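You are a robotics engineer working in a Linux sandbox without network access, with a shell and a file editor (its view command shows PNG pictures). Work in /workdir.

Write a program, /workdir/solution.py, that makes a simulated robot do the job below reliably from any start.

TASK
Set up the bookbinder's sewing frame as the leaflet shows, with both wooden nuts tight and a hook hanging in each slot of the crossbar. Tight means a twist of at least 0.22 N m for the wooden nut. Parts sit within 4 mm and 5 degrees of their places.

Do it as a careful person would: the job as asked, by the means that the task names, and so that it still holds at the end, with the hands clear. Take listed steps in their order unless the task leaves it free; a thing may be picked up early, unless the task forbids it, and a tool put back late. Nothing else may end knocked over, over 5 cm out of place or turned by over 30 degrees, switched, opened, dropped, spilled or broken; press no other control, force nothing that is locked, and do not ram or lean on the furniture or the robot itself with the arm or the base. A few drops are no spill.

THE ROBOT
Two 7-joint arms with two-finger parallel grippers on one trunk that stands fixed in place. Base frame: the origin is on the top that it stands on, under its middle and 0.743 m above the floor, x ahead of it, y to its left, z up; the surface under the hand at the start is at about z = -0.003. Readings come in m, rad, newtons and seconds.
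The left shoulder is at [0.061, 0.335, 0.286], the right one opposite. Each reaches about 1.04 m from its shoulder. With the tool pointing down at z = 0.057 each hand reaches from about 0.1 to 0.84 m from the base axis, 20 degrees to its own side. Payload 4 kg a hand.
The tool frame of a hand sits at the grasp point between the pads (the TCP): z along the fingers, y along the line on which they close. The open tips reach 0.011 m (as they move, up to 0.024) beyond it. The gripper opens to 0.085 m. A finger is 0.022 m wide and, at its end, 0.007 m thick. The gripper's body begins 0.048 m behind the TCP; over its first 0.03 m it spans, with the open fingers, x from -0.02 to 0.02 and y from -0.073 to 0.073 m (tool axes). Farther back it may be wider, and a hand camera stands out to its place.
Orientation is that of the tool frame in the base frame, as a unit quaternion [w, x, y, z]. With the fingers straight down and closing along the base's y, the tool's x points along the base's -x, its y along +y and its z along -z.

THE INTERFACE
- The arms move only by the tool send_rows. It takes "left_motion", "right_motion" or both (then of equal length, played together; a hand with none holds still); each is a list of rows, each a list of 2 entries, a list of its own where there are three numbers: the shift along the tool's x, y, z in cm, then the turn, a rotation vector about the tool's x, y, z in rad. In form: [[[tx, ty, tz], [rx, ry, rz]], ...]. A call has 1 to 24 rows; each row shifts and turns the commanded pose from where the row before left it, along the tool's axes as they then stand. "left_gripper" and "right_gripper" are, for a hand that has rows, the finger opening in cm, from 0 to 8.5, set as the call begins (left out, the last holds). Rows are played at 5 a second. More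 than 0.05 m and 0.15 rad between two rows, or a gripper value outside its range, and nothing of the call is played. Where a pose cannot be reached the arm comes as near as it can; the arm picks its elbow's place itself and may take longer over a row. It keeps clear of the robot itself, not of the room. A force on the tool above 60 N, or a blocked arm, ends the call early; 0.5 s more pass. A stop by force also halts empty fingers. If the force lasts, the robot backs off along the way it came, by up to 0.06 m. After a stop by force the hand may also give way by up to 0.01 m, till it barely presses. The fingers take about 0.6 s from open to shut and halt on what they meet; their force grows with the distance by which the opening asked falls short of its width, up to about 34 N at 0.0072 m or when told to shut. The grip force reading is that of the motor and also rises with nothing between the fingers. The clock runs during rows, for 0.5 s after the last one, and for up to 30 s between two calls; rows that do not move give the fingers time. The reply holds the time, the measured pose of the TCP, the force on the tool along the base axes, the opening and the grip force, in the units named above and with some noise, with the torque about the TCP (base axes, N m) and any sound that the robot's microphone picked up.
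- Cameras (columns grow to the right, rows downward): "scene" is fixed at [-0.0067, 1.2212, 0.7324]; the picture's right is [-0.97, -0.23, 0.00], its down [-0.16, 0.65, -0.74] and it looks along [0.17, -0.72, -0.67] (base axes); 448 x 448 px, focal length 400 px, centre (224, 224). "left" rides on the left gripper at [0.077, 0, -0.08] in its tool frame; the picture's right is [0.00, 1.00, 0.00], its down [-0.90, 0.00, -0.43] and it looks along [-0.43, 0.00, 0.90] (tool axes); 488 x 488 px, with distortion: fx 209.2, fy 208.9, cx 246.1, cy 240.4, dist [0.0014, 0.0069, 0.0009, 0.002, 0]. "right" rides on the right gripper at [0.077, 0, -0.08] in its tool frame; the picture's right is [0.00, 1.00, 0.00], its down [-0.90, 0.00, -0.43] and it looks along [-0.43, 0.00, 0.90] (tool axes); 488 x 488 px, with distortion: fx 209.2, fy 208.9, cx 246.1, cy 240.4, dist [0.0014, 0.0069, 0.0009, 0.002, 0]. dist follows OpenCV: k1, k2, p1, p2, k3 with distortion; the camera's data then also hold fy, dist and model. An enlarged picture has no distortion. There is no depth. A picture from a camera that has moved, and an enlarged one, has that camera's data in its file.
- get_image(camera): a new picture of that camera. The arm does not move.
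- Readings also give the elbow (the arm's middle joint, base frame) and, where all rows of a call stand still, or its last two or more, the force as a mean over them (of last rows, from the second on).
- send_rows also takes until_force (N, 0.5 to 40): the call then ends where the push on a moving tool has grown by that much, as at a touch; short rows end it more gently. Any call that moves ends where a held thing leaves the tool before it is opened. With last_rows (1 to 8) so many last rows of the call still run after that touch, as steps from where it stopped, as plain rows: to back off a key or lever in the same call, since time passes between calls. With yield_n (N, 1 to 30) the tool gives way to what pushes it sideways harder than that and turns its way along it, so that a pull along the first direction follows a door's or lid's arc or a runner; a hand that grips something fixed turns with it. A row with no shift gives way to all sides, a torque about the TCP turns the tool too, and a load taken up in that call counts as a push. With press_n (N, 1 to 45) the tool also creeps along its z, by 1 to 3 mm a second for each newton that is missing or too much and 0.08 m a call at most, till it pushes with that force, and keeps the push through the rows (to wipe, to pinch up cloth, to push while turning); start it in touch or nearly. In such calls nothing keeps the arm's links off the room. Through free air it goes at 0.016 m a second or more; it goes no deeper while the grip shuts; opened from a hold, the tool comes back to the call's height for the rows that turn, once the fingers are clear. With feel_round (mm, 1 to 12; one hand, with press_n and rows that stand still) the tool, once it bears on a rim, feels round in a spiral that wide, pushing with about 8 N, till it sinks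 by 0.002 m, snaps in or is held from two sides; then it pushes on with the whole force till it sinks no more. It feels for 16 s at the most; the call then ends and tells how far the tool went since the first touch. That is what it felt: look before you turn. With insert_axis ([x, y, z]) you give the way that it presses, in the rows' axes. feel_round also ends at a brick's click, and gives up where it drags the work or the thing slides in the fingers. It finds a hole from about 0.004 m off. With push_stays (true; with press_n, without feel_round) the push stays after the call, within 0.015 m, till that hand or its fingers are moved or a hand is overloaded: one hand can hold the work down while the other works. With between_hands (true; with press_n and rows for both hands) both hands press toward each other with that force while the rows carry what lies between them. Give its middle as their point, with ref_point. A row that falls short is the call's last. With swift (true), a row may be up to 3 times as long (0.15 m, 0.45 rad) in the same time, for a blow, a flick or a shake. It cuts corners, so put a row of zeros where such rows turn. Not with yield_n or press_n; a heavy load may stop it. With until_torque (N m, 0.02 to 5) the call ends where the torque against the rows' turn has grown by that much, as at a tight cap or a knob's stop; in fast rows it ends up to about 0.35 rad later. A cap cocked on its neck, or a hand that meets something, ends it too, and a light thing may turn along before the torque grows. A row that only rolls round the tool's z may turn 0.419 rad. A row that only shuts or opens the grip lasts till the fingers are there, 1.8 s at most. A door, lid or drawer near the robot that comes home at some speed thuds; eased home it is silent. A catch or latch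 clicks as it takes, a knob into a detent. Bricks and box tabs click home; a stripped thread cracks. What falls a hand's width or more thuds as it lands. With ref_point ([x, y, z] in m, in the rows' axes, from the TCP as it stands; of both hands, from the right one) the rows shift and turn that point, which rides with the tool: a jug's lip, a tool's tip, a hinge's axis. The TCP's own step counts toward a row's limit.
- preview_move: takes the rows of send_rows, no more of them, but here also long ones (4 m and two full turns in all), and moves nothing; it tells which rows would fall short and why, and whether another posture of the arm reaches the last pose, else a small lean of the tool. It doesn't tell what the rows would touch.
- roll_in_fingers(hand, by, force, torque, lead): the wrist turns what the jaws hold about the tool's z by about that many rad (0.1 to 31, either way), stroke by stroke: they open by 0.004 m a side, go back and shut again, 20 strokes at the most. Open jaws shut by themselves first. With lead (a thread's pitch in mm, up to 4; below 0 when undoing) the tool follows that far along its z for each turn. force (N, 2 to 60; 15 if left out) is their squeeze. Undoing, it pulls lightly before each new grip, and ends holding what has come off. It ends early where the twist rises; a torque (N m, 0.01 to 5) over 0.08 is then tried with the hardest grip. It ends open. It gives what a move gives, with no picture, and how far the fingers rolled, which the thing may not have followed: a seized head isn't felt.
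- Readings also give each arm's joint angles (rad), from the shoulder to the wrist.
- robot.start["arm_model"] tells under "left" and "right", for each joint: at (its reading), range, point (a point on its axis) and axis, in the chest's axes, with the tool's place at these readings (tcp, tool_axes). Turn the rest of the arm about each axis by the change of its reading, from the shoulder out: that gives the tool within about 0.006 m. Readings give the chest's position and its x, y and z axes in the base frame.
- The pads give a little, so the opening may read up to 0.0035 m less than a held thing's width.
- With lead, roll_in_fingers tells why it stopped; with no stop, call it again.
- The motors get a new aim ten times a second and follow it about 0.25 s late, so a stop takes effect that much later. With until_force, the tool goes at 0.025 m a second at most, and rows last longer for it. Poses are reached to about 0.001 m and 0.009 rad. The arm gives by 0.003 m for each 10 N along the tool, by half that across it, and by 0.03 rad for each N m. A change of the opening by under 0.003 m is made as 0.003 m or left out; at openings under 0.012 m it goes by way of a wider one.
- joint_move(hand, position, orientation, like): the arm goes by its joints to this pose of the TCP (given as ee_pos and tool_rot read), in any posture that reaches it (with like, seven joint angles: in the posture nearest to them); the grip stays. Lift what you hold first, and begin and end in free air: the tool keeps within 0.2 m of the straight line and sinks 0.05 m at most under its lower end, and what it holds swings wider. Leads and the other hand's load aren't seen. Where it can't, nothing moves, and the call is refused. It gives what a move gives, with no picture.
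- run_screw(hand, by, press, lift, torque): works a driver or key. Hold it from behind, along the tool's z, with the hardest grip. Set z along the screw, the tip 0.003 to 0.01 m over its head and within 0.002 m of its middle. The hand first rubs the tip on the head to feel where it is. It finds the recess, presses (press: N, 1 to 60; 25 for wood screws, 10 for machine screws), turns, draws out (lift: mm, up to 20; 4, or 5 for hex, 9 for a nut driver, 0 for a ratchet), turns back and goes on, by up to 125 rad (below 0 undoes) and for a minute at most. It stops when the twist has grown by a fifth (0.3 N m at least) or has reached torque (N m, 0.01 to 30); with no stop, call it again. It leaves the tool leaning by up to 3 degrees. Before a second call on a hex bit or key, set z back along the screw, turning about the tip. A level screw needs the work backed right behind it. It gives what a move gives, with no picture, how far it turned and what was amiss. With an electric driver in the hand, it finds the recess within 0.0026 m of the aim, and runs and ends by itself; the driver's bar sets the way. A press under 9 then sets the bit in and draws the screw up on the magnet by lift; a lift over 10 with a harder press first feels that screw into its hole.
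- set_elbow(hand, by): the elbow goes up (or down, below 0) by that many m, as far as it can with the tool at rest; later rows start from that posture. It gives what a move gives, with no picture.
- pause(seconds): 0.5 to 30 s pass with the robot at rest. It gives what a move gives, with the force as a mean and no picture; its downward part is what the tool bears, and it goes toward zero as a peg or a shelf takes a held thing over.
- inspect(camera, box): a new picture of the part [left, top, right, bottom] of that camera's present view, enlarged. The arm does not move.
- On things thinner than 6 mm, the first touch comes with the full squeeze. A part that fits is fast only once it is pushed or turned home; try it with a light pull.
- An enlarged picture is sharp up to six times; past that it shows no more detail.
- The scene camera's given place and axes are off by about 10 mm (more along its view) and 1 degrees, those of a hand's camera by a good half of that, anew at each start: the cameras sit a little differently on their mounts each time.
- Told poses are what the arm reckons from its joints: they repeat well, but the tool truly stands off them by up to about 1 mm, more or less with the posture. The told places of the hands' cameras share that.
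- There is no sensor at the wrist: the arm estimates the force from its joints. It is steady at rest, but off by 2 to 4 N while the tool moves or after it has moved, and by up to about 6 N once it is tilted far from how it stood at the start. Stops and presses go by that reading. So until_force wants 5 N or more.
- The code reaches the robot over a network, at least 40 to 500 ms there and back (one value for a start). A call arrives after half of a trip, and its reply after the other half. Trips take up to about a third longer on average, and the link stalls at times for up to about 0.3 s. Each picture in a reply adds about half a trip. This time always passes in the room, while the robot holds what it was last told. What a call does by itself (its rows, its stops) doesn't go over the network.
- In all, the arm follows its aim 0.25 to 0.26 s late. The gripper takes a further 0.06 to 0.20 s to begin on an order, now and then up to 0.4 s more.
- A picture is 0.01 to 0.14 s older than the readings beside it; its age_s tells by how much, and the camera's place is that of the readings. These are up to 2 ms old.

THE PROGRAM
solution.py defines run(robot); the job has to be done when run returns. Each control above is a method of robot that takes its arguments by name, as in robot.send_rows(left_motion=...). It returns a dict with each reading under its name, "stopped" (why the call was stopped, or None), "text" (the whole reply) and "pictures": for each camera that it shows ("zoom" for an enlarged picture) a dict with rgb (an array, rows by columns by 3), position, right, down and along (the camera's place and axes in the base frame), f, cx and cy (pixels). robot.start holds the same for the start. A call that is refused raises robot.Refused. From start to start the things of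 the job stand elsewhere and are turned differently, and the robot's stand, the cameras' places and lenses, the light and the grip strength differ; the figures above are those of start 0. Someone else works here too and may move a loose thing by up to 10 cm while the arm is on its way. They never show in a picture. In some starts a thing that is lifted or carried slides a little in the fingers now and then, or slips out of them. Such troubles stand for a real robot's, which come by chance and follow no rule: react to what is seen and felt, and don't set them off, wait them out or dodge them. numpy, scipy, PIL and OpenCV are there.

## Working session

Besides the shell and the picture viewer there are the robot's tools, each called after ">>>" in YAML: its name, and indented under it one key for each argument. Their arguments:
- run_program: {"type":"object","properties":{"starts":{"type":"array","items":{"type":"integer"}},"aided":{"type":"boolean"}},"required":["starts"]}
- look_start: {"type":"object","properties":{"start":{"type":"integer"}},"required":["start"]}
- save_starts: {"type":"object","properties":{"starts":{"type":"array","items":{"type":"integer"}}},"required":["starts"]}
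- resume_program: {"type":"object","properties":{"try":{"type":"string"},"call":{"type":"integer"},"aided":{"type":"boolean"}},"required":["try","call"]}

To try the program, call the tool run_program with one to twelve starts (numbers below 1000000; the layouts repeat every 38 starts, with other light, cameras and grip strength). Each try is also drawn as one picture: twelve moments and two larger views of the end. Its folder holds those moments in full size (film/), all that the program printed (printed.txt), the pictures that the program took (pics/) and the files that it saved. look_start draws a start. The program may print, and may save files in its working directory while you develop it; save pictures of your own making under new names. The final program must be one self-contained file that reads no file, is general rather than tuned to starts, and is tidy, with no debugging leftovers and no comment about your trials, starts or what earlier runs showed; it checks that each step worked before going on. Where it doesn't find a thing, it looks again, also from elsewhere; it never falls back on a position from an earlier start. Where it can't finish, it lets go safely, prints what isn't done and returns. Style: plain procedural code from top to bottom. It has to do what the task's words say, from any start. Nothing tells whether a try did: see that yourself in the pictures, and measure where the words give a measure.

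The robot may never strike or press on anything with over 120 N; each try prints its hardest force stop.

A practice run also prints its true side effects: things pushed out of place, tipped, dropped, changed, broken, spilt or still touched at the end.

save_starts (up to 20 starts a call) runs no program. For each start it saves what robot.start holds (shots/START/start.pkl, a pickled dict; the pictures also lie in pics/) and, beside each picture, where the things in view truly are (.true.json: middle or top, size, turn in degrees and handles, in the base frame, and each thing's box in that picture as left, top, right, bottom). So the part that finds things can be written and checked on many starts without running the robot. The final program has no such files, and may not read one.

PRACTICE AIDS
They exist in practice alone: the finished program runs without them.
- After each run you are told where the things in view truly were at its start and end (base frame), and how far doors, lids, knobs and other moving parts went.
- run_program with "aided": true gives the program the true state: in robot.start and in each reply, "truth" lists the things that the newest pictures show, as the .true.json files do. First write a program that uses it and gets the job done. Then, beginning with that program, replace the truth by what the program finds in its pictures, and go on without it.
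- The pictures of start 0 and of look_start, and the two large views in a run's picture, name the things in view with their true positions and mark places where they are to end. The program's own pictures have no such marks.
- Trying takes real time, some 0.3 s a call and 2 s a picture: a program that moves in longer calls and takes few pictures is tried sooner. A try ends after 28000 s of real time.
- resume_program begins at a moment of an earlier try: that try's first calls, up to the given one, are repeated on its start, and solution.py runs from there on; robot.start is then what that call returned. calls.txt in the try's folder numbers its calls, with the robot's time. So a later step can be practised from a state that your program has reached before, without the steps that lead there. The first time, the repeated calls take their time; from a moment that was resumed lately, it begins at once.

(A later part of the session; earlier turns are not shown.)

```bash
cd /workdir && ls && ls -t runs* tries* 2>/dev/null | head -30; wc -l src/*.py; cat dev/lg.sh; cat dev/sol_drop.py
```

```text
dev
pics
runs
shots
solution.py
src
src_bak1
src_bak2
start0
runs:
051_start204
051_start205
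051_start208
051_start209
051_start206
051_start207
050_start200
050_start198
050_start203
050_start199
050_start202
050_start201
049_start192
048_start188
048_start191
048_start195
048_start189
048_start192
048_start196
048_start197
048_start190
048_start187
048_start194
048_start193
048_start186
047_start181
046_start180
045_start182
045_start184
  329 src/a_base.py
  258 src/b_see.py
  191 src/c_parts.py
  364 src/d_find.py
  190 src/e_plan.py
  566 src/f_do.py
 1898 total
#!/bin/bash
# lg.sh run from to [all]
awk -v a=$2 -v b=$3 '$1>=a && $1<=b' /workdir/runs/$1/log.txt | { [ -n "$4" ] && cat || grep -v "send_"; } | sed -E "s/ moved \[[^]]*\]//; s/stopped in row ([0-9]+) \([a-z ]*\)/stop \1/; s/; the commanded pose.*//; s/([0-9]\.[0-9]{4})[0-9]+/\1/g; s/  +/ /g" | cut -c1-170
import sys; sys.path.insert(0,'/workdir/dev')
import main as M, wrap, builtins
def run(robot):
    wrap.DROP={'upright':3,'crossbar':2,'nut':3,'hook':4}
    def tighten(nut): nut.done=True
    M.tighten=tighten; row=[]
    def quiet(*a):
        s=' '.join(map(str,a))
        if 'slipped' in s: row.clear(); return
        row.append(s); builtins.print(s)
        if len(row)>7: raise KeyboardInterrupt
    M.print=quiet
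    wrap.go(robot,M,max_trouble=30)
```

```bash
cd /workdir && cat src/f_do.py
```

```text
# ---------------------------------------------------------------- looking closely

CLOSE_UPS = {"upright": [[0, 0, 0.185, 0.04], [0, 0, 0.02, 0.04]], "crossbar": [[0, 0, 0.02, 0.09]],
             "nut": [[0, 0, 0.012, 0.04]], "hook": [[0, 0, -0.015, 0.05]]}
CLOSE_REACHES = (0.008, 0.006, 0.004, 0.002, 0.001)
LEAST_SUPPORT = {"base": 0.45, "upright": 0.58, "crossbar": 0.52, "nut": 0.47, "hook": 0.59}
# Poses in which a part looks much as it does in its own: end for end, or a slot along.
LOOKALIKES = {"upright": shift(z=[0.2035]) @ turn("x", np.pi), "crossbar": shift(SLOT_X[::2]),
              "nut": shift(z=[0.018]) @ turn("x", np.pi), "hook": shift(z=[-0.037]) @ turn("x", np.pi)}


def close_ups(part):
    return moved(part.pose, np.array(CLOSE_UPS[part.kind]) * job.scale)


def blindness(tools, balls):
    """How often a part comes between one of these balls and the camera, at each of these tool poses."""
    eyes = (tools @ CAMERA)[:, :3, 3]
    return sum(hides(part.kind, part.pose, ball[:3], eyes, 0.012) for part in job.parts for ball in np.array(balls))


def look_twice(hand, tool, balls):
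    """Goes beside a tool pose and then to it; returns pictures of balls and of the held part from both places."""
    part, pictures = job.held[hand], []
    sides = tool @ shift(y=np.array([-0.07, 0.07]))
    cost = crowding_aloft(hand, posture(hand, sides), 0.06) + blindness(sides, balls)
    cost[np.abs(posture(hand, sides) - posture(hand, tool)).max(1) > 1] = np.inf
    for move, pose in (travel, sides[cost.argmin()] if np.isfinite(cost.min()) else tool), (slide, tool):
        move(hand, pose)
        pictures += look(hand, np.vstack([close_ups(part), balls]) if part else balls)
    return pictures


def look_from(views, costs, balls):
    """Pictures of balls from one of the cheapest of these tool poses, not always the same; none if none is free."""
    costs, options = costs + 3 * blindness(views, balls) + job.random.random(len(views)), []
    for hand in SIDE:
        crowd = crowding_aloft(hand, posture(hand, views), 0.06, both_arms=False)
        total = np.where(crowd < 10, costs + crowd, np.inf)
        options.append((total.min() + 0.5 * job.parked[hand], hand, views[total.argmin()]))
    cost, hand, view = min(options, key=lambda option: option[0])
    if np.isinf(cost):
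        return []
    park(OTHER[hand])
    return look_twice(hand, view, balls)


def look_at(part, balls):
    """Pictures of balls from over a part."""
    tools, costs = grasps(part.kind, part.pose)
    distances = np.array([[0.09], [0.13], [0.19]])
    views = drawn_back(tools, part.kind, part.pose, distances).reshape(-1, 4, 4)
    return look_from(views, (costs + 2 * np.abs(tilt_of(tools)) + 20 * distances).ravel(), balls)


def look_at_bow(hook):
    """Pictures of a hanging hook from so low that its bow shows under the crossbar."""
    yaws, tilts, distances = grid((np.arange(4) + 0.5) * np.pi / 2, [-0.5, -0.7, -0.9, -1.05], [0.17, 0.2]).T
    eyes = hook.pose @ turn("z", yaws) @ shift(-distances, 0, 0.18 * distances)
    return look_from(eyes @ downward(0, tilts) @ inv(CAMERA), 10 * distances, close_ups(hook))


def measure_spin(part, pictures, name, span):
    """Finds how a round part is turned about its axis, by edges that look alike every span."""
    place, poses = part.pose[:3, 3], part.pose @ turn("z", -span / 2) @ turns(round(span / 0.26), span)
    best_fit(part, poses, pictures, [0.0007, 0.0007, 0, 0, 0, 0, 0.12, 0], (0.003, 0.002, 0.001, 0.0005), [name])
    part.pose[:3, 3] = place


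def brassiness(colours, thickness):
    """From -1 to 1, how much each pixel looks like brass wire: yellower than its background, or a small white glint."""
    patch = np.uint8(np.clip(80 * (colours - 2.45), 0, 255))
    excess = np.float32(patch) - cv2.medianBlur(patch, 5 * thickness + 1)
    disc = cv2.getStructuringElement(cv2.MORPH_ELLIPSE, (thickness + 9,) * 2)
    spots = cv2.morphologyEx(patch[..., 1], cv2.MORPH_TOPHAT, disc)
    glint = 2 * np.min([excess[..., 1], spots, patch[..., 1] - 228.0], 0)
    return np.clip(np.maximum(excess @ [0.5, 0.5, -1], glint) / 10 - 1, -1, 1)


def measure_bow(part, pictures, size=240, thickness=16, play=10):
    """Finds how a hook is turned about its shank: its wire has to cover what looks like brass."""
    poses, scores, pixel = part.pose @ turns(360), np.zeros(360), WIRE_THICKNESS * job.scale / thickness
    wires = apply(poses, WIRE * job.scale)
    middle, span = wires.mean((0, 1)), (np.arange(size) - size / 2) * pixel
    for picture in [picture for picture in pictures if picture.focal[0] > 1.4 * pictures[0].focal[0]]:
        eye = picture.pose[:3, 3]
        sight = middle - eye
        across = unit(np.cross(part.pose[:3, 2], sight))
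        axes = np.stack([across, np.cross(unit(sight), across)])
        pixels = project(picture, middle + span[:, None] * axes[0] + span[:, None, None] * axes[1])
        contrast = np.float32(brassiness(log_colours(picture, pixels), thickness) * sample(picture.past_palm, pixels))
        outlines = ((wires - eye) @ axes.T) * (sight @ sight) / ((wires - eye) @ sight)[..., None]
        for k, points in enumerate(outlines / pixel + size / 2 - play):
            mask = np.zeros((size - 2 * play,) * 2, np.uint8)
            cv2.polylines(mask, [np.int32(16 * points)], False, 255, thickness - 1, cv2.LINE_AA, 4)
            scores[k] += cv2.matchTemplate(contrast, np.float32(mask), cv2.TM_CCORR).max()
    part.pose = poses[gaussian_filter1d(scores, 2, mode="wrap").argmax()]


def measure(part, poses, pictures, leeway, axes=None):
    """Fits a part to close pictures, then its finer edges; returns the support."""
    hung = part.kind == "hook" and all(map(stands, poses)) and not hand_with(part)
    names = [part.kind] + ["shank"] * (part.kind == "hook" and not hung)
    support = best_fit(part, poses, pictures, leeway, CLOSE_REACHES, names, axes)
    if part.kind == "hook" and lies(part.pose) and not hand_with(part):  # its bow may have passed for its knob
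        swapped = part.pose @ sized(LOOKALIKES["hook"])
        support = best_fit(part, [part.pose, *swapped], pictures, leeway, CLOSE_REACHES, names)
    if part.kind == "crossbar":
        fit(part, pictures, np.multiply(leeway, 0.5), (0.002, 0.001), ["crossbar", "chamfers"], axes)
    elif part.kind == "upright" and not part.seat:
        measure_spin(part, pictures, "tenon", np.pi / 2)
    elif hung and not part.seat:
        measure_spin(part, pictures, "rail", np.pi)
    elif part.kind == "hook" and not hung:
        measure_bow(part, pictures)
    return support


def resting_leeway(part, rise, lean):
    """How far a resting part may be off, and the level axes at its middle along which that counts."""
    leeway = np.array([0.005, 0.005, rise, lean * (part.kind != "crossbar"), lean, 0.02 if part.seat else 0.1, 0, 0])
    return leeway, shift(*middle_of(part)) @ turn("z", heading(part.pose[:3, 0]))


def measure_resting(part, pictures, rise=0.003):
    """Measures a part that rests on something; tells whether it is there."""
    before = part.pose
    leeway, axes = resting_leeway(part, rise, 0.04 * (abs(before[2, 2]) < 0.9999))
    if measure(part, [before], pictures, leeway, axes) < LEAST_SUPPORT[part.kind]:
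        part.pose = before
        return False
    slant = np.cross(part.pose[:3, 2], [0, 0, np.sign(part.pose[2, 2])])
    if norm(slant) < (0.03 if part.kind == "crossbar" else 0.12):
        part.pose = motion([*middle_of(part), *slant]) @ shift(*-middle_of(part)) @ part.pose
    return True


def measure_held(hand, pictures):
    """Measures how the part sits in the fingers, where it may have slid and turned; tells whether it was seen."""
    part, tool = job.held[hand], tool_now(hand)
    carried = [SimpleNamespace(**{**vars(p), "pose": tool @ inv(p.tool) @ p.pose, "tool": tool}) for p in pictures]
    pads = tool @ shift(z=tip_length(opening_now(hand)) - PAD) @ turn("y", -tilt_of(tool))
    drops, tilts = grid(np.arange(0, 0.04 if part.kind == "upright" else 0.016, 0.008), [0, -0.08, 0.08, -0.16, 0.16]).T
    poses = shift(z=-drops) @ pads @ turn("y", tilts) @ inv(pads) @ tool @ part.in_hand
    leeway = [0.001 if part.kind == "hook" else 0.003, 0.0005, 0.004, 0.004, 0.03, 0.004, 0, 0]
    seen = measure(part, poses, carried, leeway, pads) >= LEAST_SUPPORT[part.kind]
    if seen:
        part.in_hand = inv(tool) @ part.pose
    part.pose = tool @ part.in_hand
    return seen


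def measure_base(base, pictures):
    """Measures the bed or the seated crossbar, whose height follows from the bed's."""
    before = base.pose
    start = shift(z=(goals_of(base.seat)[0] - before)[2, 3]) @ before if base.seat else before
    support = measure(base, [start], pictures, [0.004, 0.004, 0.0015 if base.seat else 0.002, 0, 0, 0.02, 0, 0])
    after, base.pose = base.pose, before
    if support < LEAST_SUPPORT["base"]:
        job.bed_missed = base is job.bed
        raise Trouble(f"the {base.kind} is not where it was")
    along = (inv(before) @ after)[0, 3]
    if base.kind == "crossbar" and abs(along) < 0.003:  # the ends of its slots are vague, so the looks are averaged
        after = after @ shift(-0.6 * along)
    relocate(base, after)


def lose(part):
    """Forgets a part, so that it is sought anew around where it last was."""
    job.parts = [other for other in job.parts if other is not part]
    job.held = {hand: None if held is part else held for hand, held in job.held.items()}
    job.lost_at, job.in_vain = middle_of(part)[:2], 0


def confirm(part, pictures):
    """Checks that a part is where it was put, if need be from elsewhere."""
    if not (measure_resting(part, pictures) or measure_resting(part, look_at(part, close_ups(part)))):
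        lose(part)
        raise Trouble(f"the {part.kind} is not where it was put")


def check_from(hand, tool, part):
    """Confirms a part from this tool pose; a hook is measured together with its slot."""
    base = part.seat.base if part.seat and part.kind == "hook" else None
    pictures = look_twice(hand, tool, np.vstack([close_ups(each) for each in (part, base) if each]))
    if base:
        measure_base(base, pictures)
    confirm(part, pictures)


def home_in(part, poses, pictures):
    """Fits a part from rough poses, then round by round from around its best fits; tells whether one convinces."""
    names, fits = [part.kind] + ["shank"] * (part.kind == "hook"), []
    scatter = [2.4, 2.4, 1] + [1 if part.kind in SPINE else 8] * 3
    for _ in range(6):
        for part.pose in poses:
            leeway, axes = resting_leeway(part, 0.006, 0.12)
            support = fit(part, pictures, leeway, CLOSE_REACHES, names, axes)
            sunk = middle_of(part)[2] < floor_under(middle_of(part)[None])[0]
            fits.append((0 if sunk else support, part.pose))
        fits = sorted(fits, key=lambda entry: -entry[0])[:3]
        poses = list(fits[0][1] @ sized(LOOKALIKES[part.kind]))
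        for _, part.pose in fits * 7:
            leeway, axes = resting_leeway(part, 0.006, 0.12)
            poses.append(axes @ motion(job.random.normal(0, leeway[:6] * scatter)) @ inv(axes) @ part.pose)
    support, part.pose = fits[0]
    return support > LEAST_SUPPORT[part.kind] + 0.04


def examine(kind):
    """Looks closely at what may be the missing parts of a kind; tells whether none is missing any more."""
    if len(parts_of(kind)) < COUNT[kind]:
        for part, poses in [(part, poses) for part, poses in suspects(kind) if is_wanted(part)][:4]:
            if is_wanted(part):
                job.doubts.append(part.pose[:3, 3])
                pictures = look_at(part, [[*middle_of(part), 0.12 if kind in SPINE else 0.055]])
                likely = len(poses) == 1 or home_in(part, poses, pictures)
                if likely and measure_resting(part, pictures, 0.006) and is_wanted(part):
                    add_part(part)
    return len(parts_of(kind)) == COUNT[kind]


def seek(kind):
    """Maps the table anew to find missing parts, first only around where one was lost."""
    if job.lost_at is None or job.in_vain:
        survey()
    else:
        survey(job.lost_at, 0.38)
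    if not examine(kind):
        raise Trouble(f"one {kind} is not to be seen")


# ---------------------------------------------------------------- handling the parts

SEARCH = np.array([[0, 0, 0], [0, 0, 1], [0, 0, -1], [0, 1, 0], [0, -1, 0], [1, 0, 0], [-1, 0, 0]])
YAW_STEP = {"upright": 0.04, "crossbar": 0.012, "nut": 0.0, "hook": 0.12}
TURNING_FREELY, TIGHT, MOST_TWIST = 0.07, 0.25, 0.5  # N m


def squared(kind, in_hand):
    """How a part that is gripped askew lies in the tool frame once the pads have pressed it flat."""
    across, pads = in_hand[1, :3], shift(z=tip_length(0) - PAD)
    flat = unit(across * ([0, 1, 0] if kind == "crossbar" else [0, 0, 1] if abs(across[2]) > 0.7 else [1, 1, 0]))
    return pads @ motion([0, 0, 0, *np.cross(in_hand[:3, :3] @ flat, [0, 1, 0])]) @ inv(pads) @ in_hand


def pick_up(part, seat):
    """Goes over a part, measures it, grips it so that it can reach the seat, and lifts it; returns the hand."""
    measured = False
    for _ in range(4):
        cost, hand, grasp = plan_move(part, part.pose, seat)
        if np.isinf(cost):
            raise Trouble(f"no grasp takes the {part.kind} to its place")
        hover = drawn_back(grasp, part.kind, part.pose)
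        change = inv(job.aim[hand]) @ hover
        if measured and norm(change[:3, 3]) < 0.025 and norm(rotation_vector(change)) < 0.45:
            break
        park(OTHER[hand])
        measured = measure_resting(part, look_twice(hand, hover, close_ups(part)))
        if not measured:
            job.doubts.append(part.pose[:3, 3])
            lose(part)
            raise Trouble(f"the {part.kind} is not where it was")
    else:
        raise Trouble(f"the {part.kind} keeps moving")
    width, in_hand, middle = grip_width(part.kind, part.pose), inv(grasp) @ part.pose, middle_of(part)
    if abs(in_hand[1, 2]) > 0.7:
        width = THICKNESS[part.kind] * job.scale
    part.tried, part.setbacks = part.tried + [grasp], part.setbacks + 1
    slide(hand, hover, **{hand + "_gripper": 100 * (width + SPARE)})
    if slide(hand, grasp, 0.005, until_force=7) and tool_now(hand)[2, 3] > grasp[2, 3] + 0.003:
        raise Trouble(f"the fingers met something on their way to the {part.kind}")
    if not measure_resting(part, look(hand, close_ups(part)), rise=0) or norm(middle_of(part) - middle) > 0.004:
        raise Trouble(f"the {part.kind} is not between the fingers")
    set_grip(hand, 0)
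    if not -0.005 < opening_now(hand) - width < (0.002 if stands(part.pose) else 0.005):
        raise Trouble(f"the fingers missed the {part.kind}")
    job.held[hand], part.in_hand, part.width, part.setbacks = part, squared(part.kind, in_hand), width, 0
    if slide(hand, shift(z=0.02) @ hover, 0.01):
        raise Trouble(f"lifting the {part.kind} was stopped: {job.reading['stopped']}")
    return hand


def line_up(hand, seat, goal):
    """Measures the held part and its seat, from beside goal and from above it; returns the goal as it then is."""
    part = job.held[hand]
    above = shift(z=seat.entry + 0.05) @ goal @ inv(part.in_hand)
    mouth = [*goal[:2, 3], seat.base.pose[2, 3] if seat.base is job.bed else goal[2, 3]]
    pictures = look_twice(hand, above, [[*mouth, 0.2 if part.kind == "crossbar" else 0.05]])
    if not measure_held(hand, pictures) and seat.base:
        raise Trouble(f"the {part.kind} is not to be seen in the fingers")
    if seat.base:
        measure_base(seat.base, pictures)
    return goals_of(seat)[nearest(goals_of(seat), part.pose)]


def lower(hand, seat, goal):
    """Lowers the held part toward goal, truing its line on the way; returns how far it stops above goal.

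    Where it meets the rim, it is lifted again and tried a little to each side.
    """
    part, correction = job.held[hand], np.zeros(2)
    tip = np.array([[0, 0, -seat.entry * (part.kind == "hook")]])
    for height in seat.entry + np.array([0.024, 0.016, 0.009, 0.004]):
        slide(hand, shift(*correction, height) @ goal @ inv(part.in_hand), 0.015)
        correction += (apply(goal, tip) - apply(part.pose, tip))[0, :2]
    for x, y, yaw in SEARCH * [0.0015, 0.0015, YAW_STEP[part.kind]]:
        tool = shift(*correction) @ goal @ shift(x, y) @ turn("z", yaw) @ inv(part.in_hand)
        slide(hand, shift(z=height) @ tool, 0.003)
        slide(hand, shift(z=-0.003) @ tool, 0.003, until_force=6.5)
        short = tool_now(hand)[2, 3] - tool[2, 3]
        if short < seat.proud + 0.003:
            slide(hand, shift(z=short + 0.001) @ tool)
            break
        height = min(short, seat.entry) + 0.005
    return short


def let_go(hand, part):
    """Opens the fingers, lifts them off the part and checks where it stays."""
    set_grip(hand, part.width + SPARE)
    slide(hand, shift(z=HOVER + max(part_balls(part)[:, 2].max() - job.aim[hand][2, 3], 0)) @ job.aim[hand], 0.015)
    set_grip(hand, WIDE_OPEN)
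    check_from(hand, job.aim[hand], part)


def put_down(hand, seat):
    """Carries the held part over its seat, measures both, lowers it home and lets go."""
    part = job.held[hand]
    part.setbacks += 1
    for _ in range(4):
        tools = goals_of(seat) @ inv(part.in_hand)
        costs = carrying_costs(part, seat) + 0.3 * norm(rotation_vector(inv(tools) @ job.aim[hand]), axis=1)
        if np.isinf(costs.min()):
            raise Trouble(f"the {part.kind} cannot reach its place as it is held")
        goal = line_up(hand, seat, goals_of(seat)[costs.argmin()])
        if norm(rotation_vector(inv(goal) @ part.pose)) < 0.15:
            short = lower(hand, seat, goal)
            if short < seat.proud + 0.003:
                break
            slide(hand, shift(z=seat.entry + 0.025 - short) @ job.aim[hand], 0.01)
    else:
        raise Trouble(f"the {part.kind} does not go in")
    part.pose = goals_of(seat)[0] if part.kind == "crossbar" else shift(z=short * (part.kind == "nut")) @ goal
    job.held[hand], part.seat, part.setbacks = None, seat if seat.base else None, 0
    part.fallen, part.done = part.fallen or lies(goal), bool(part.seat) and part.kind not in FINISH
    let_go(hand, part)


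def set_aside(hand):
    spares = sorted(spare_seats(job.held[hand]), key=lambda spare: plan_for(job.held[hand], spare))
    if not spares:
        raise Trouble(f"there is no room to set the {job.held[hand].kind} down")
    put_down(hand, spares[0])


def drag_out(part):
    """Sets the finger tips on a part that no grasp reaches, and drags it into the open."""
    confirm(part, look_at(part, close_ups(part)))
    (cost, hand, tool, way), part.setbacks = plan_drag(part), 0
    if np.isinf(cost):
        lose(part)
        raise Trouble(f"no hand gets at the {part.kind}")
    park(OTHER[hand])
    set_grip(hand, STRADDLE * grip_width(part.kind, part.pose))
    travel(hand, tool @ shift(z=-HOVER))
    if not any(slide(hand, shift(z=height) @ tool, 0.004, until_force=7) for height in (0.008, -0.02)):
        raise Trouble(f"the fingers missed the {part.kind}")
    start = shift(z=-0.002) @ job.aim[hand]
    slide(hand, start)
    slide(hand, way @ start, 0.005, until_force=20)
    part.pose = shift(*(job.aim[hand] - start)[:2, 3]) @ part.pose
    slide(hand, shift(z=0.01) @ job.aim[hand])
    slide(hand, job.aim[hand] @ shift(z=-HOVER), 0.015)
    set_grip(hand, WIDE_OPEN)
    check_from(hand, job.aim[hand], part)


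def twist_now(hand):
    return job.reading[hand + "_moment"][2]


def let_nut_go(hand):
    """Opens the fingers at rest; returns the twist that they had held, which is free of the reading's drift."""
    play(hand, [STILL, STILL])
    held = twist_now(hand)
    set_grip(hand, WIDTH["nut"] * job.scale + SPARE)
    job.aim[hand] = tool_now(hand)
    return held - twist_now(hand)


def turn_back(hand, stroke):
    follow(hand, stroke[:nearest(stroke, job.aim[hand]) + 1:2][::-1], swift=True)


def greatest_twist(hand, nut, stroke):
    """Grips the nut anew and turns it on in small steps, up to a firm twist; returns the twist that it stood."""
    turn_back(hand, stroke)
    idle, twists = twist_now(hand), []
    set_grip(hand, 0)
    for pose in nut.pose @ turn("z", -0.06 * np.arange(1, 14)) @ inv(nut.pose) @ stroke[0]:
        follow(hand, [pose])
        twists.append(twist_now(hand))
        if twists[-1] - idle > MOST_TWIST:
            break
    let_nut_go(hand)
    return max(twists) - max(idle, twist_now(hand))


def reach_for(part, clockwise=True):
    """Brings open fingers round a seated part; returns the hand and the tool poses of a stroke that turns it."""
    (hand, stroke), before = plan_turning(part), part.pose
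    stroke, part.width = stroke if clockwise else stroke[::-1], grip_width(part.kind, part.pose)
    park(OTHER[hand])
    check_from(hand, shift(z=HOVER) @ stroke[0], part)
    stroke = shift(*(part.pose - before)[:2, 3]) @ stroke
    park(OTHER[hand])
    travel(hand, shift(z=HOVER) @ stroke[0])
    set_grip(hand, part.width + SPARE)
    if slide(hand, stroke[0], 0.005, until_force=7) and tool_now(hand)[2, 3] > stroke[0, 2, 3] + 0.003:
        raise Trouble(f"the fingers met something on their way to the {part.kind}")
    return hand, stroke


def tighten(nut):
    """Turns a nut down stroke by stroke, until it stands a tight twist three times running."""
    hand, stroke = reach_for(nut)
    depths = np.arange(len(stroke)) * TURN_STEP * PITCH / (2 * np.pi)
    strokes_due = (nut.pose - goals_of(nut.seat)[0])[2, 3] / depths[-1]
    for strokes in range(1, int(ENTRY["nut"] / depths[-1]) + 4):
        set_grip(hand, 0)
        stopped = follow(hand, shift(z=-depths[1:]) @ stroke[1:], until_torque=MOST_TWIST)
        may_be_down = let_nut_go(hand) > TURNING_FREELY or stopped or strokes > strokes_due
        tight = may_be_down and all(greatest_twist(hand, nut, stroke) > TIGHT for _ in range(3))
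        if tight:
            break
        turn_back(hand, stroke)
    for other in parts_of("nut"):  # running one nut down may work the other loose
        other.done = other.done and strokes <= 3
    nut.pose = goals_of(nut.seat)[0]
    let_go(hand, nut)
    nut.done = tight and nut.pose[2, 3] < goals_of(nut.seat)[0, 2, 3] + 0.004
    if not nut.done:
        raise Trouble("the nut does not come tight")


def set_true(hook):
    """Looks at a hanging hook from the side, then turns and slides it to the middle of its slot unless it is there."""
    pictures, place = look_at_bow(hook), hook.pose[:3, 3]
    if measure_resting(hook, pictures):
        measure_bow(hook, pictures)
        hook.pose[:3, 3] = place
    offset = inv(goals_of(hook.seat)[0]) @ hook.pose
    angle, hook.setbacks = heading(offset[:3, 0]), hook.setbacks + 1
    hook.done = max(abs(offset[0, 3]) / 0.0004, abs(angle) / 0.01) < 3.5 + hook.setbacks
    if hook.done:
        return
    hand, stroke = reach_for(hook, clockwise=angle > 0)
    set_grip(hand, 0)
    angles = np.unique(np.minimum(TURN_STEP * np.arange(len(stroke)), abs(angle))) * -np.sign(angle)
    poses = shift(*(goals_of(hook.seat)[0] - hook.pose)[:2, 3]) @ hook.pose @ turn("z", angles)
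    if follow(hand, shift(z=0.002) @ poses @ inv(hook.pose) @ stroke[0], until_force=12):
        raise Trouble("the hook sticks in its slot")
    slide(hand, shift(z=-0.002) @ job.aim[hand])
    hook.pose = poses[-1]
    let_go(hand, hook)


FINISH = {"nut": tighten, "hook": set_true}


# ---------------------------------------------------------------- the job

def all_in_place():
    """Looks over the finished frame; a hook that has shifted since it was set true is no longer done."""
    pictures = look_at(parts_of("crossbar")[0], [])
    for part in parts_of("nut") + parts_of("hook"):
        place = part.pose[:2, 3]
        confirm(part, pictures)
        part.done = part.kind == "nut" or norm(part.pose[:2, 3] - place) < 0.0025
    return all(part.done for part in job.parts)


def next_step():
    """Does the next thing that the job needs; returns False once all is done and checked."""
    if job.bed is None or job.bed_missed:
        job.bed_missed = False
        survey()
        find_bed()
        take_stock()
        for kind in COUNT:
            examine(kind)
        return True
    for part in job.parts:
        if part.seat and not part.done:
            FINISH[part.kind](part)
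            return True
    seats = open_seats()
    if not seats:
        return not all_in_place()
    loose = [part for part in parts_of(seats[0].kind) if not part.seat]
    held = [part for part in loose if hand_with(part)]
    if held and held[0].setbacks > 2:
        set_aside(hand_with(held[0]))
    elif not held and len(loose) < len(seats):
        seek(seats[0].kind)
    else:
        in_the_way = [part for part in loose if seat_at(part)]
        moves = [(part, seat_for(part, seat)) for part in held or in_the_way or loose for seat in seats]
        cost, part, seat = min(((plan_for(*move), *move) for move in moves), key=lambda option: option[0])
        seat = seat if np.isfinite(cost) else spare_seat(part, seat)
        hemmed_in = not held and part.setbacks > 2 and middle_of(part)[2] < job.table + 0.06
        if seat and not hemmed_in:
            put_down(hand_with(part) or pick_up(part, seat), seat)
        elif held:
            set_aside(hand_with(part))
        else:
            drag_out(part)
    return True


def back_off():
    """After trouble: takes the hands from the work, upward or along the fingers."""
    for hand in SIDE:
        if job.held[hand] is None and job.reading[hand + "_finger_force"] > 5:
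            set_grip(hand, opening_now(hand) + SPARE)
        steps = np.linspace(0, HOVER, 8)
        poses = np.vstack([job.aim[hand] @ shift(z=-steps * (job.held[hand] is None)), shift(z=steps) @ job.aim[hand]])
        cost = crowding(hand, posture(hand, poses), opening_now(hand), 0.04, load_balls(hand), [job.held[hand]])
        slide(hand, poses[cost.argmin() if np.isfinite(cost.min()) else -1], 0.015)
        if job.held[hand] is None:
            set_grip(hand, WIDE_OPEN)


def clear_hands():
    for hand in SIDE:
        if job.held[hand]:
            set_aside(hand)
        park(hand)


def persist(step, most):
    """Repeats a step until it has nothing left to do, backing off after each trouble."""
    troubled = False
    for _ in range(most):
        try:
            if troubled:
                back_off()
            troubled = False
            if not step():
                return
        except Exception as trouble:  # a refused call or a fit that breaks down is met like any other trouble
            print("Trouble:", trouble)
            troubled = True


def run(robot):
    begin(robot)
    persist(next_step, 50)
    persist(clear_hands, 3)
    for kind, count in COUNT.items():
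        done = sum(part.done for part in parts_of(kind))
        if done < count:
            print(f"Not done: {count - done} of {count} {kind}(s) not fitted")
```

```bash
cd /workdir && cat src/a_base.py
```

```text
"""Sets up the bookbinder's sewing frame: uprights, crossbar, nuts, hooks.

The hand cameras are calibrated and the table is mapped first. Each part is then found, measured
from close by, picked up, measured again in the hand, lowered onto its seat by feel and checked.
Lengths are in m and angles in rad; a pose is a 4 x 4 matrix, in the base frame unless said otherwise.
"""
from types import SimpleNamespace

import cv2
import numpy as np
from numpy.linalg import inv, norm
from scipy.ndimage import correlate1d, gaussian_filter1d, maximum_filter1d
from scipy.optimize import least_squares
from scipy.spatial import ConvexHull, cKDTree
from scipy.spatial.transform import Rotation

SIDE = {"left": 1, "right": -1}
OTHER = {"left": "right", "right": "left"}
SHOULDER = {hand: np.array([0.06, 0.33 * side, 0.2858]) for hand, side in SIDE.items()}
UPPER_ARM, FOREARM, WRIST = 0.4208, 0.3144, 0.3095
JOINT_LOW = np.array([-3.05, -2.19, -3.05, 0.2, -3.05, 0.1, -3.05])
JOINT_HIGH = np.array([1.7, 2.19, 3.05, 2.53, 3.05, 2.04, 3.05])
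WIDE_OPEN = 0.085
SPARE = 0.016  # how much wider than a part the fingers come down on it
PAD = 0.01  # from the finger tips back to where they hold a part
HOVER = 0.07
SURVEY_HEIGHT = 0.42
VOXEL, CELL = 0.01, 0.002
STILL = [[0, 0, 0], [0, 0, 0]]

job = SimpleNamespace()


class Trouble(Exception):
    """A step did not go as it should."""


# ---------------------------------------------------------------- poses

def shift(x=0.0, y=0.0, z=0.0):
    offset = np.stack(np.broadcast_arrays(x, y, z), -1)
    pose = np.zeros(offset.shape[:-1] + (4, 4)) + np.eye(4)
    pose[..., :3, 3] = offset
    return pose


def turn(axis, angle):
    i, j = {"x": (1, 2), "y": (2, 0), "z": (0, 1)}[axis]
    pose = np.zeros(np.shape(angle) + (4, 4)) + np.eye(4)
    pose[..., i, i] = pose[..., j, j] = np.cos(angle)
    pose[..., j, i], pose[..., i, j] = np.sin(angle), -np.sin(angle)
    return pose


def motion(step):
    """The pose that shifts by step[:3] and turns by the rotation vector step[3:6]."""
    pose = shift(*step[:3])
    pose[:3, :3] = Rotation.from_rotvec(step[3:6]).as_matrix()
    return pose


def rotation_vector(pose):
    return Rotation.from_matrix(pose[..., :3, :3]).as_rotvec()


def downward(yaw=0.0, tilt=0.0):
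    """Fingers down, leaning by tilt toward the camera's side."""
    return turn("z", yaw) @ turn("y", np.pi + tilt)


def nearest(poses, pose):
    return norm(poses - pose, axis=(1, 2)).argmin()


def heading(vector):
    return np.arctan2(vector[1], vector[0])


def apply(pose, points):
    return points @ np.swapaxes(pose[..., :3, :3], -1, -2) + pose[..., None, :3, 3]


def unit(vectors):
    return vectors / (norm(vectors, axis=-1, keepdims=True) + 1e-12)


def grid(*axes):
    return np.stack(np.meshgrid(*axes, indexing="ij"), -1).reshape(-1, len(axes))


# ---------------------------------------------------------------- the arms' shape

def links(hand, joints):
    """Elbow, wrist and tool pose at these joint angles."""
    side = SIDE[hand]
    a = np.moveaxis(joints * [-side, 1, side, 1, side, 1, side], -1, 0)
    elbow = shift(*SHOULDER[hand]) @ turn("z", a[0]) @ turn("y", a[1]) @ shift(z=UPPER_ARM)
    wrist = elbow @ turn("z", a[2]) @ turn("y", a[3]) @ shift(z=FOREARM)
    tool = wrist @ turn("z", a[4]) @ turn("y", a[5]) @ turn("z", a[6] + np.pi) @ shift(z=WRIST)
    return elbow[..., :3, 3], wrist[..., :3, 3], tool


def posture(hand, tool):
    """Joint angles for a tool pose with the elbow up; out of reach gives a straight elbow."""
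    wrist = tool[..., :3, 3] - WRIST * tool[..., :3, 2] - SHOULDER[hand]
    span = norm(wrist, axis=-1)
    azimuth = np.arctan2(wrist[..., 1], wrist[..., 0])
    bend = np.arccos(np.clip((span**2 - UPPER_ARM**2 - FOREARM**2) / (2 * UPPER_ARM * FOREARM), -1, 1))
    lean = np.arccos(wrist[..., 2] / span) - np.arctan2(FOREARM * np.sin(bend), UPPER_ARM + FOREARM * np.cos(bend))
    rest = turn("y", -lean - bend) @ turn("z", -azimuth) @ tool @ turn("z", np.pi)
    joints = np.stack([-azimuth, lean, 0 * lean, bend, np.arctan2(rest[..., 1, 2], rest[..., 0, 2]),
                       np.arccos(np.clip(rest[..., 2, 2], -1, 1)), np.arctan2(rest[..., 2, 1], -rest[..., 2, 0])], -1)
    side = SIDE[hand]
    return joints * [side, 1, 1, 1, side, 1, side]


def station(hand, azimuth, radius, height, roll, tilt=0.0):
    """A tool pose in polar terms about the arm's base; azimuth and roll count toward the arm's own side."""
    side = SIDE[hand]
    return (shift(*SHOULDER[hand][:2]) @ turn("z", side * azimuth) @ shift(radius, 0, height)
            @ downward(np.pi + side * roll, tilt))


def polar(hand, tool):
    x, y = tool[:2, 3] - SHOULDER[hand][:2]
    return SIDE[hand] * np.arctan2(y, x), np.hypot(x, y)


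def tip_length(opening):
    """How far the finger tips reach beyond the TCP."""
    return np.interp(opening, [0, 0.04, 0.06, WIDE_OPEN], [0.024, 0.0225, 0.019, 0.011])


def finger_balls(opening):
    """Balls (x, y, z, radius) that fill the fingers and the palm, in the tool frame."""
    half, tip = opening / 2, tip_length(opening)
    finger = np.array([[0, half + 0.005, tip - 0.009, 0.011], [0, half + 0.008, tip - 0.026, 0.014],
                       [0, half + 0.012, tip - 0.047, 0.019], [0, 0.038 + 0.3 * half, -0.06, 0.022],
                       [0, 0.033, -0.082, 0.027]])
    return np.vstack([finger, finger * [1, -1, 1, 1], [0, 0, -0.077, 0.029]])


CAMERA = shift(0.077, 0, -0.08)
HAND_BALLS = np.array([[0.083, 0, -0.092, 0.026], [0.05, 0, -0.105, 0.026], [-0.046, 0, -0.105, 0.028],
                       [0.058, 0.025, -0.155, 0.028], [0.058, -0.025, -0.155, 0.028], [0, 0, -0.11, 0.042],
                       [0, 0, -0.16, 0.046], [0, 0, -0.21, 0.046], [0, 0, -0.26, 0.046], [0, 0, -0.31, 0.058]])
TRUNK_BALLS = np.array([[*SHOULDER[hand][:2], z, 0.05] for hand in SIDE for z in (0.03, 0.08, 0.13, 0.18, 0.23)]
                       + [[*SHOULDER[hand], 0.065] for hand in SIDE]
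                       + [[0, 0, 0.02, 0.055], [0.05, 0, 0.1, 0.035], [-0.05, 0, 0.1, 0.035]]
                       + [[0, 0, z, 0.035] for z in np.arange(0.1, 1.0, 0.05)])


def moved(pose, balls):
    centres = apply(pose, balls[:, :3])
    return np.concatenate([centres, np.broadcast_to(balls[:, 3:], centres.shape[:-1] + (1,))], -1)


def arm_balls(hand, joints, opening, load=np.zeros((0, 4))):
    """Balls that fill the hand, its load (given in the tool frame) and the arm."""
    elbow, wrist, tool = links(hand, joints)
    centres = np.stack([SHOULDER[hand] + (elbow - SHOULDER[hand]) * t for t in (0.4, 0.6, 0.8, 1.0)]
                       + [elbow + (wrist - elbow) * t for t in (0.25, 0.5, 0.75)], -2)
    arm = np.concatenate([centres, np.full(centres.shape[:-1] + (1,), 0.055)], -1)
    return np.concatenate([moved(tool, np.vstack([finger_balls(opening), HAND_BALLS, load])), arm], -2)


# ---------------------------------------------------------------- moving

def joints_now(hand):
    return np.array(job.reading[hand + "_joint angles"])


def tool_now(hand):
    w, x, y, z = job.reading[hand + "_tool_rot"]
    return motion([*job.reading[hand + "_ee_pos"], *Rotation.from_quat([x, y, z, w]).as_rotvec()])


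def opening_now(hand):
    return float(np.clip(job.reading[hand + "_grip_width"], 0, WIDE_OPEN))


def note_move(hand, reading):
    """Takes in the reply to a move and checks that a held part is still there; tells whether the move ended early."""
    job.reading, part = reading, job.held[hand]
    if reading["stopped"]:
        job.aim[hand] = tool_now(hand)
    if part:
        part.pose = tool_now(hand) @ part.in_hand
        if opening_now(hand) < part.width / 2:
            lose(part)
            raise Trouble(f"the {part.kind} slipped out of the fingers")
    return bool(reading["stopped"])


def play(hand, rows, **options):
    return note_move(hand, job.robot.send_rows(**{hand + "_motion": rows}, **options))


def follow(hand, poses, **options):
    """Moves the tool through these poses, a row each; tells whether it was stopped on the way."""
    steps = inv([job.aim[hand], *poses[:-1]]) @ poses
    rows = np.stack([100 * steps[:, :3, 3], rotation_vector(steps)], 1).tolist()
    job.aim[hand] = poses[-1]
    return any(play(hand, rows[k:k + 24], **options) for k in range(0, len(rows), 24))


def slide(hand, goal, step=0.025, **options):
    """Moves the tool straight to goal; tells whether it was stopped on the way."""
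    start = job.aim[hand]
    way, spin = goal[:3, 3] - start[:3, 3], rotation_vector(inv(start) @ goal)
    shares = np.linspace(0, 1, int(max(norm(way) / step, norm(spin) / 0.12)) + 2)[1:]
    return follow(hand, [shift(*way * share) @ start @ motion([0, 0, 0, *spin * share]) for share in shares], **options)


def set_grip(hand, opening):
    play(hand, [STILL], **{hand + "_gripper": 100 * min(opening, WIDE_OPEN)})


def dead_end(hand, joints, why):
    """Notes a posture that the arm could not get to, so that later plans shun it."""
    job.dead_ends[hand].append(joints)
    return Trouble(f"the {hand} arm {why}")


def swing(hand, joints, splits=3):
    """Moves by the joints into this posture; a move that the arm refuses is made in halves."""
    goal = links(hand, joints)[2]
    x, y, z, w = Rotation.from_matrix(goal[:3, :3]).as_quat()
    try:
        reading = job.robot.joint_move(hand=hand, position=goal[:3, 3].tolist(), orientation=[w, x, y, z],
                                       like=joints.tolist())
    except job.robot.Refused as refusal:
        if not splits:
            raise dead_end(hand, joints, f"refused a move: {refusal}")
        for part_way in (posture(hand, job.aim[hand]) + joints) / 2, joints:
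            swing(hand, part_way, splits - 1)
        return
    job.aim[hand] = goal
    if note_move(hand, reading):
        raise dead_end(hand, joints_now(hand), f"was stopped: {reading['stopped']}")


def crowding(hand, joints, opening, margin, load=np.zeros((0, 4)), skip=(), both_arms=True, near_miss=0):
    """A cost for coming within margin of anything, near a joint's limit or near a dead end; infinite at a touch."""
    slack = np.minimum(joints - JOINT_LOW, JOINT_HIGH - joints)
    cost = np.where(slack.min(-1) > 0, (np.maximum(1 - slack / 0.25, 0) ** 2).sum(-1), np.inf)
    cost += sum(20 * np.exp(-4 * ((joints - shunned) ** 2).sum(-1)) for shunned in job.dead_ends[hand])
    possible = np.isfinite(cost)
    balls = arm_balls(hand, joints[possible], opening, load)
    centres, radii = balls[..., :3], balls[..., 3]
    others = [TRUNK_BALLS] + [part_balls(part) for part in job.parts if not any(part is other for other in skip)]
    if both_arms:
        others.append(arm_balls(OTHER[hand], joints_now(OTHER[hand]), opening_now(OTHER[hand])))
    distance = job.obstacles.query(centres, distance_upper_bound=margin + 0.06)[0] + VOXEL / 2
    if job.bed:
        distance = np.minimum(distance, norm(np.maximum(beyond_bed(centres), 0), axis=-1))
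    for group in others:
        for radius in np.unique(group[:, 3]):
            tree = cKDTree(group[group[:, 3] == radius, :3])
            distance = np.minimum(distance, tree.query(centres, distance_upper_bound=margin + 0.13)[0] - radius)
    walls = -(centres[..., :2] @ job.room[:, :2].T + job.room[:, 2]).max(-1) - radii
    fittings = np.maximum(walls - 0.09 * (centres[..., 2] > 0.22), walls / 9)  # window frames stand out from walls
    gaps = np.min([distance - radii, walls, fittings, centres[..., 2] - job.table + 0.004 - radii], 0)
    closeness = np.maximum(1 - gaps / margin, 0) ** 3 + near_miss * np.maximum(1 - gaps / 0.03, 0) ** 3
    cost[possible] += np.where(gaps.min(-1) > -0.004, closeness.sum(-1), np.inf)
    return cost


def crowding_aloft(hand, joints, margin, both_arms=True):
    """The crowding of the hand as it is now, with its load, where it has no business near anything."""
    return crowding(hand, joints, opening_now(hand), margin, load_balls(hand), [job.held[hand]], both_arms,
                    near_miss=30)


def find_way(hand, goal):
    """Postures to pass on the way to goal, at most two, and the goal's own; None if no way is free."""
    def exits(tool):
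        azimuth, radius = polar(hand, tool)
        outward = turn("z", SIDE[hand] * azimuth)[:3, 0]
        steps = [outward * (r - radius) + [0, 0, z - tool[2, 3]]
                 for r in (radius, 0.28, 0.42, 0.55) for z in (tool[2, 3], tool[2, 3] + 0.07, 0.33, 0.42, 0.5)]
        return posture(hand, shift(*np.transpose(steps + [-0.12 * tool[:3, 2]])) @ tool)

    def leg_cost(first, last):
        first, last = np.broadcast_arrays(first, last)
        path = first[..., None, :] + (last - first)[..., None, :] * np.linspace(0.04, 1, 25)[:, None]
        length = norm(np.diff(links(hand, path)[2][..., :3, 3], axis=-2), axis=-1).sum(-1)
        crowd = crowding_aloft(hand, path, 0.09).mean(-1)
        return np.where(np.abs(last - first).max(-1) < 1e-6, 0, 0.2 + length + 8 * crowd * (length + 0.05))

    starts, ends = exits(job.aim[hand]), exits(goal)
    cost = leg_cost(starts[0], starts)[:, None] + leg_cost(ends, ends[0])
    for start, row in zip(starts, cost):
        row[np.isfinite(row)] += leg_cost(start, ends[np.isfinite(row)])
    i, j = np.unravel_index(cost.argmin(), cost.shape)
    return [starts[0], starts[i], ends[j], ends[0]] if np.isfinite(cost[i, j]) else None


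def travel(hand, goal):
    job.parked[hand] = False
    way = find_way(hand, goal)
    if way is None:
        raise dead_end(hand, posture(hand, goal), "finds no free way")
    for first, last in zip(way, way[1:]):
        change = np.abs(last - first)
        if change.max() > 1e-6:
            for joints in np.linspace(first, last, 2 + int(change[:6].max() / 1.1))[1:]:
                swing(hand, joints)


def park(hand):
    """Takes the arm high up and as far to its own side as the room allows."""
    if job.parked[hand]:
        return
    options = grid(np.arange(-0.3, 1.7, 0.15), [0.3, 0.45])
    poses = station(hand, *options.T, SURVEY_HEIGHT, np.clip(-joints_now(hand)[6], -2.4, 2.4))
    cost = crowding_aloft(hand, posture(hand, poses), 0.09) - options @ [1, 1]
    if norm(poses[cost.argmin(), :3, 3] - job.aim[hand][:3, 3]) > 0.1:
        travel(hand, poses[cost.argmin()])
    job.parked[hand] = True


def load_balls(hand):
    part = job.held[hand]
    return np.zeros((0, 4)) if part is None else moved(part.in_hand @ inv(part.pose), part_balls(part))


def hand_with(part):
    return next((hand for hand in SIDE if job.held[hand] is part), None)
```

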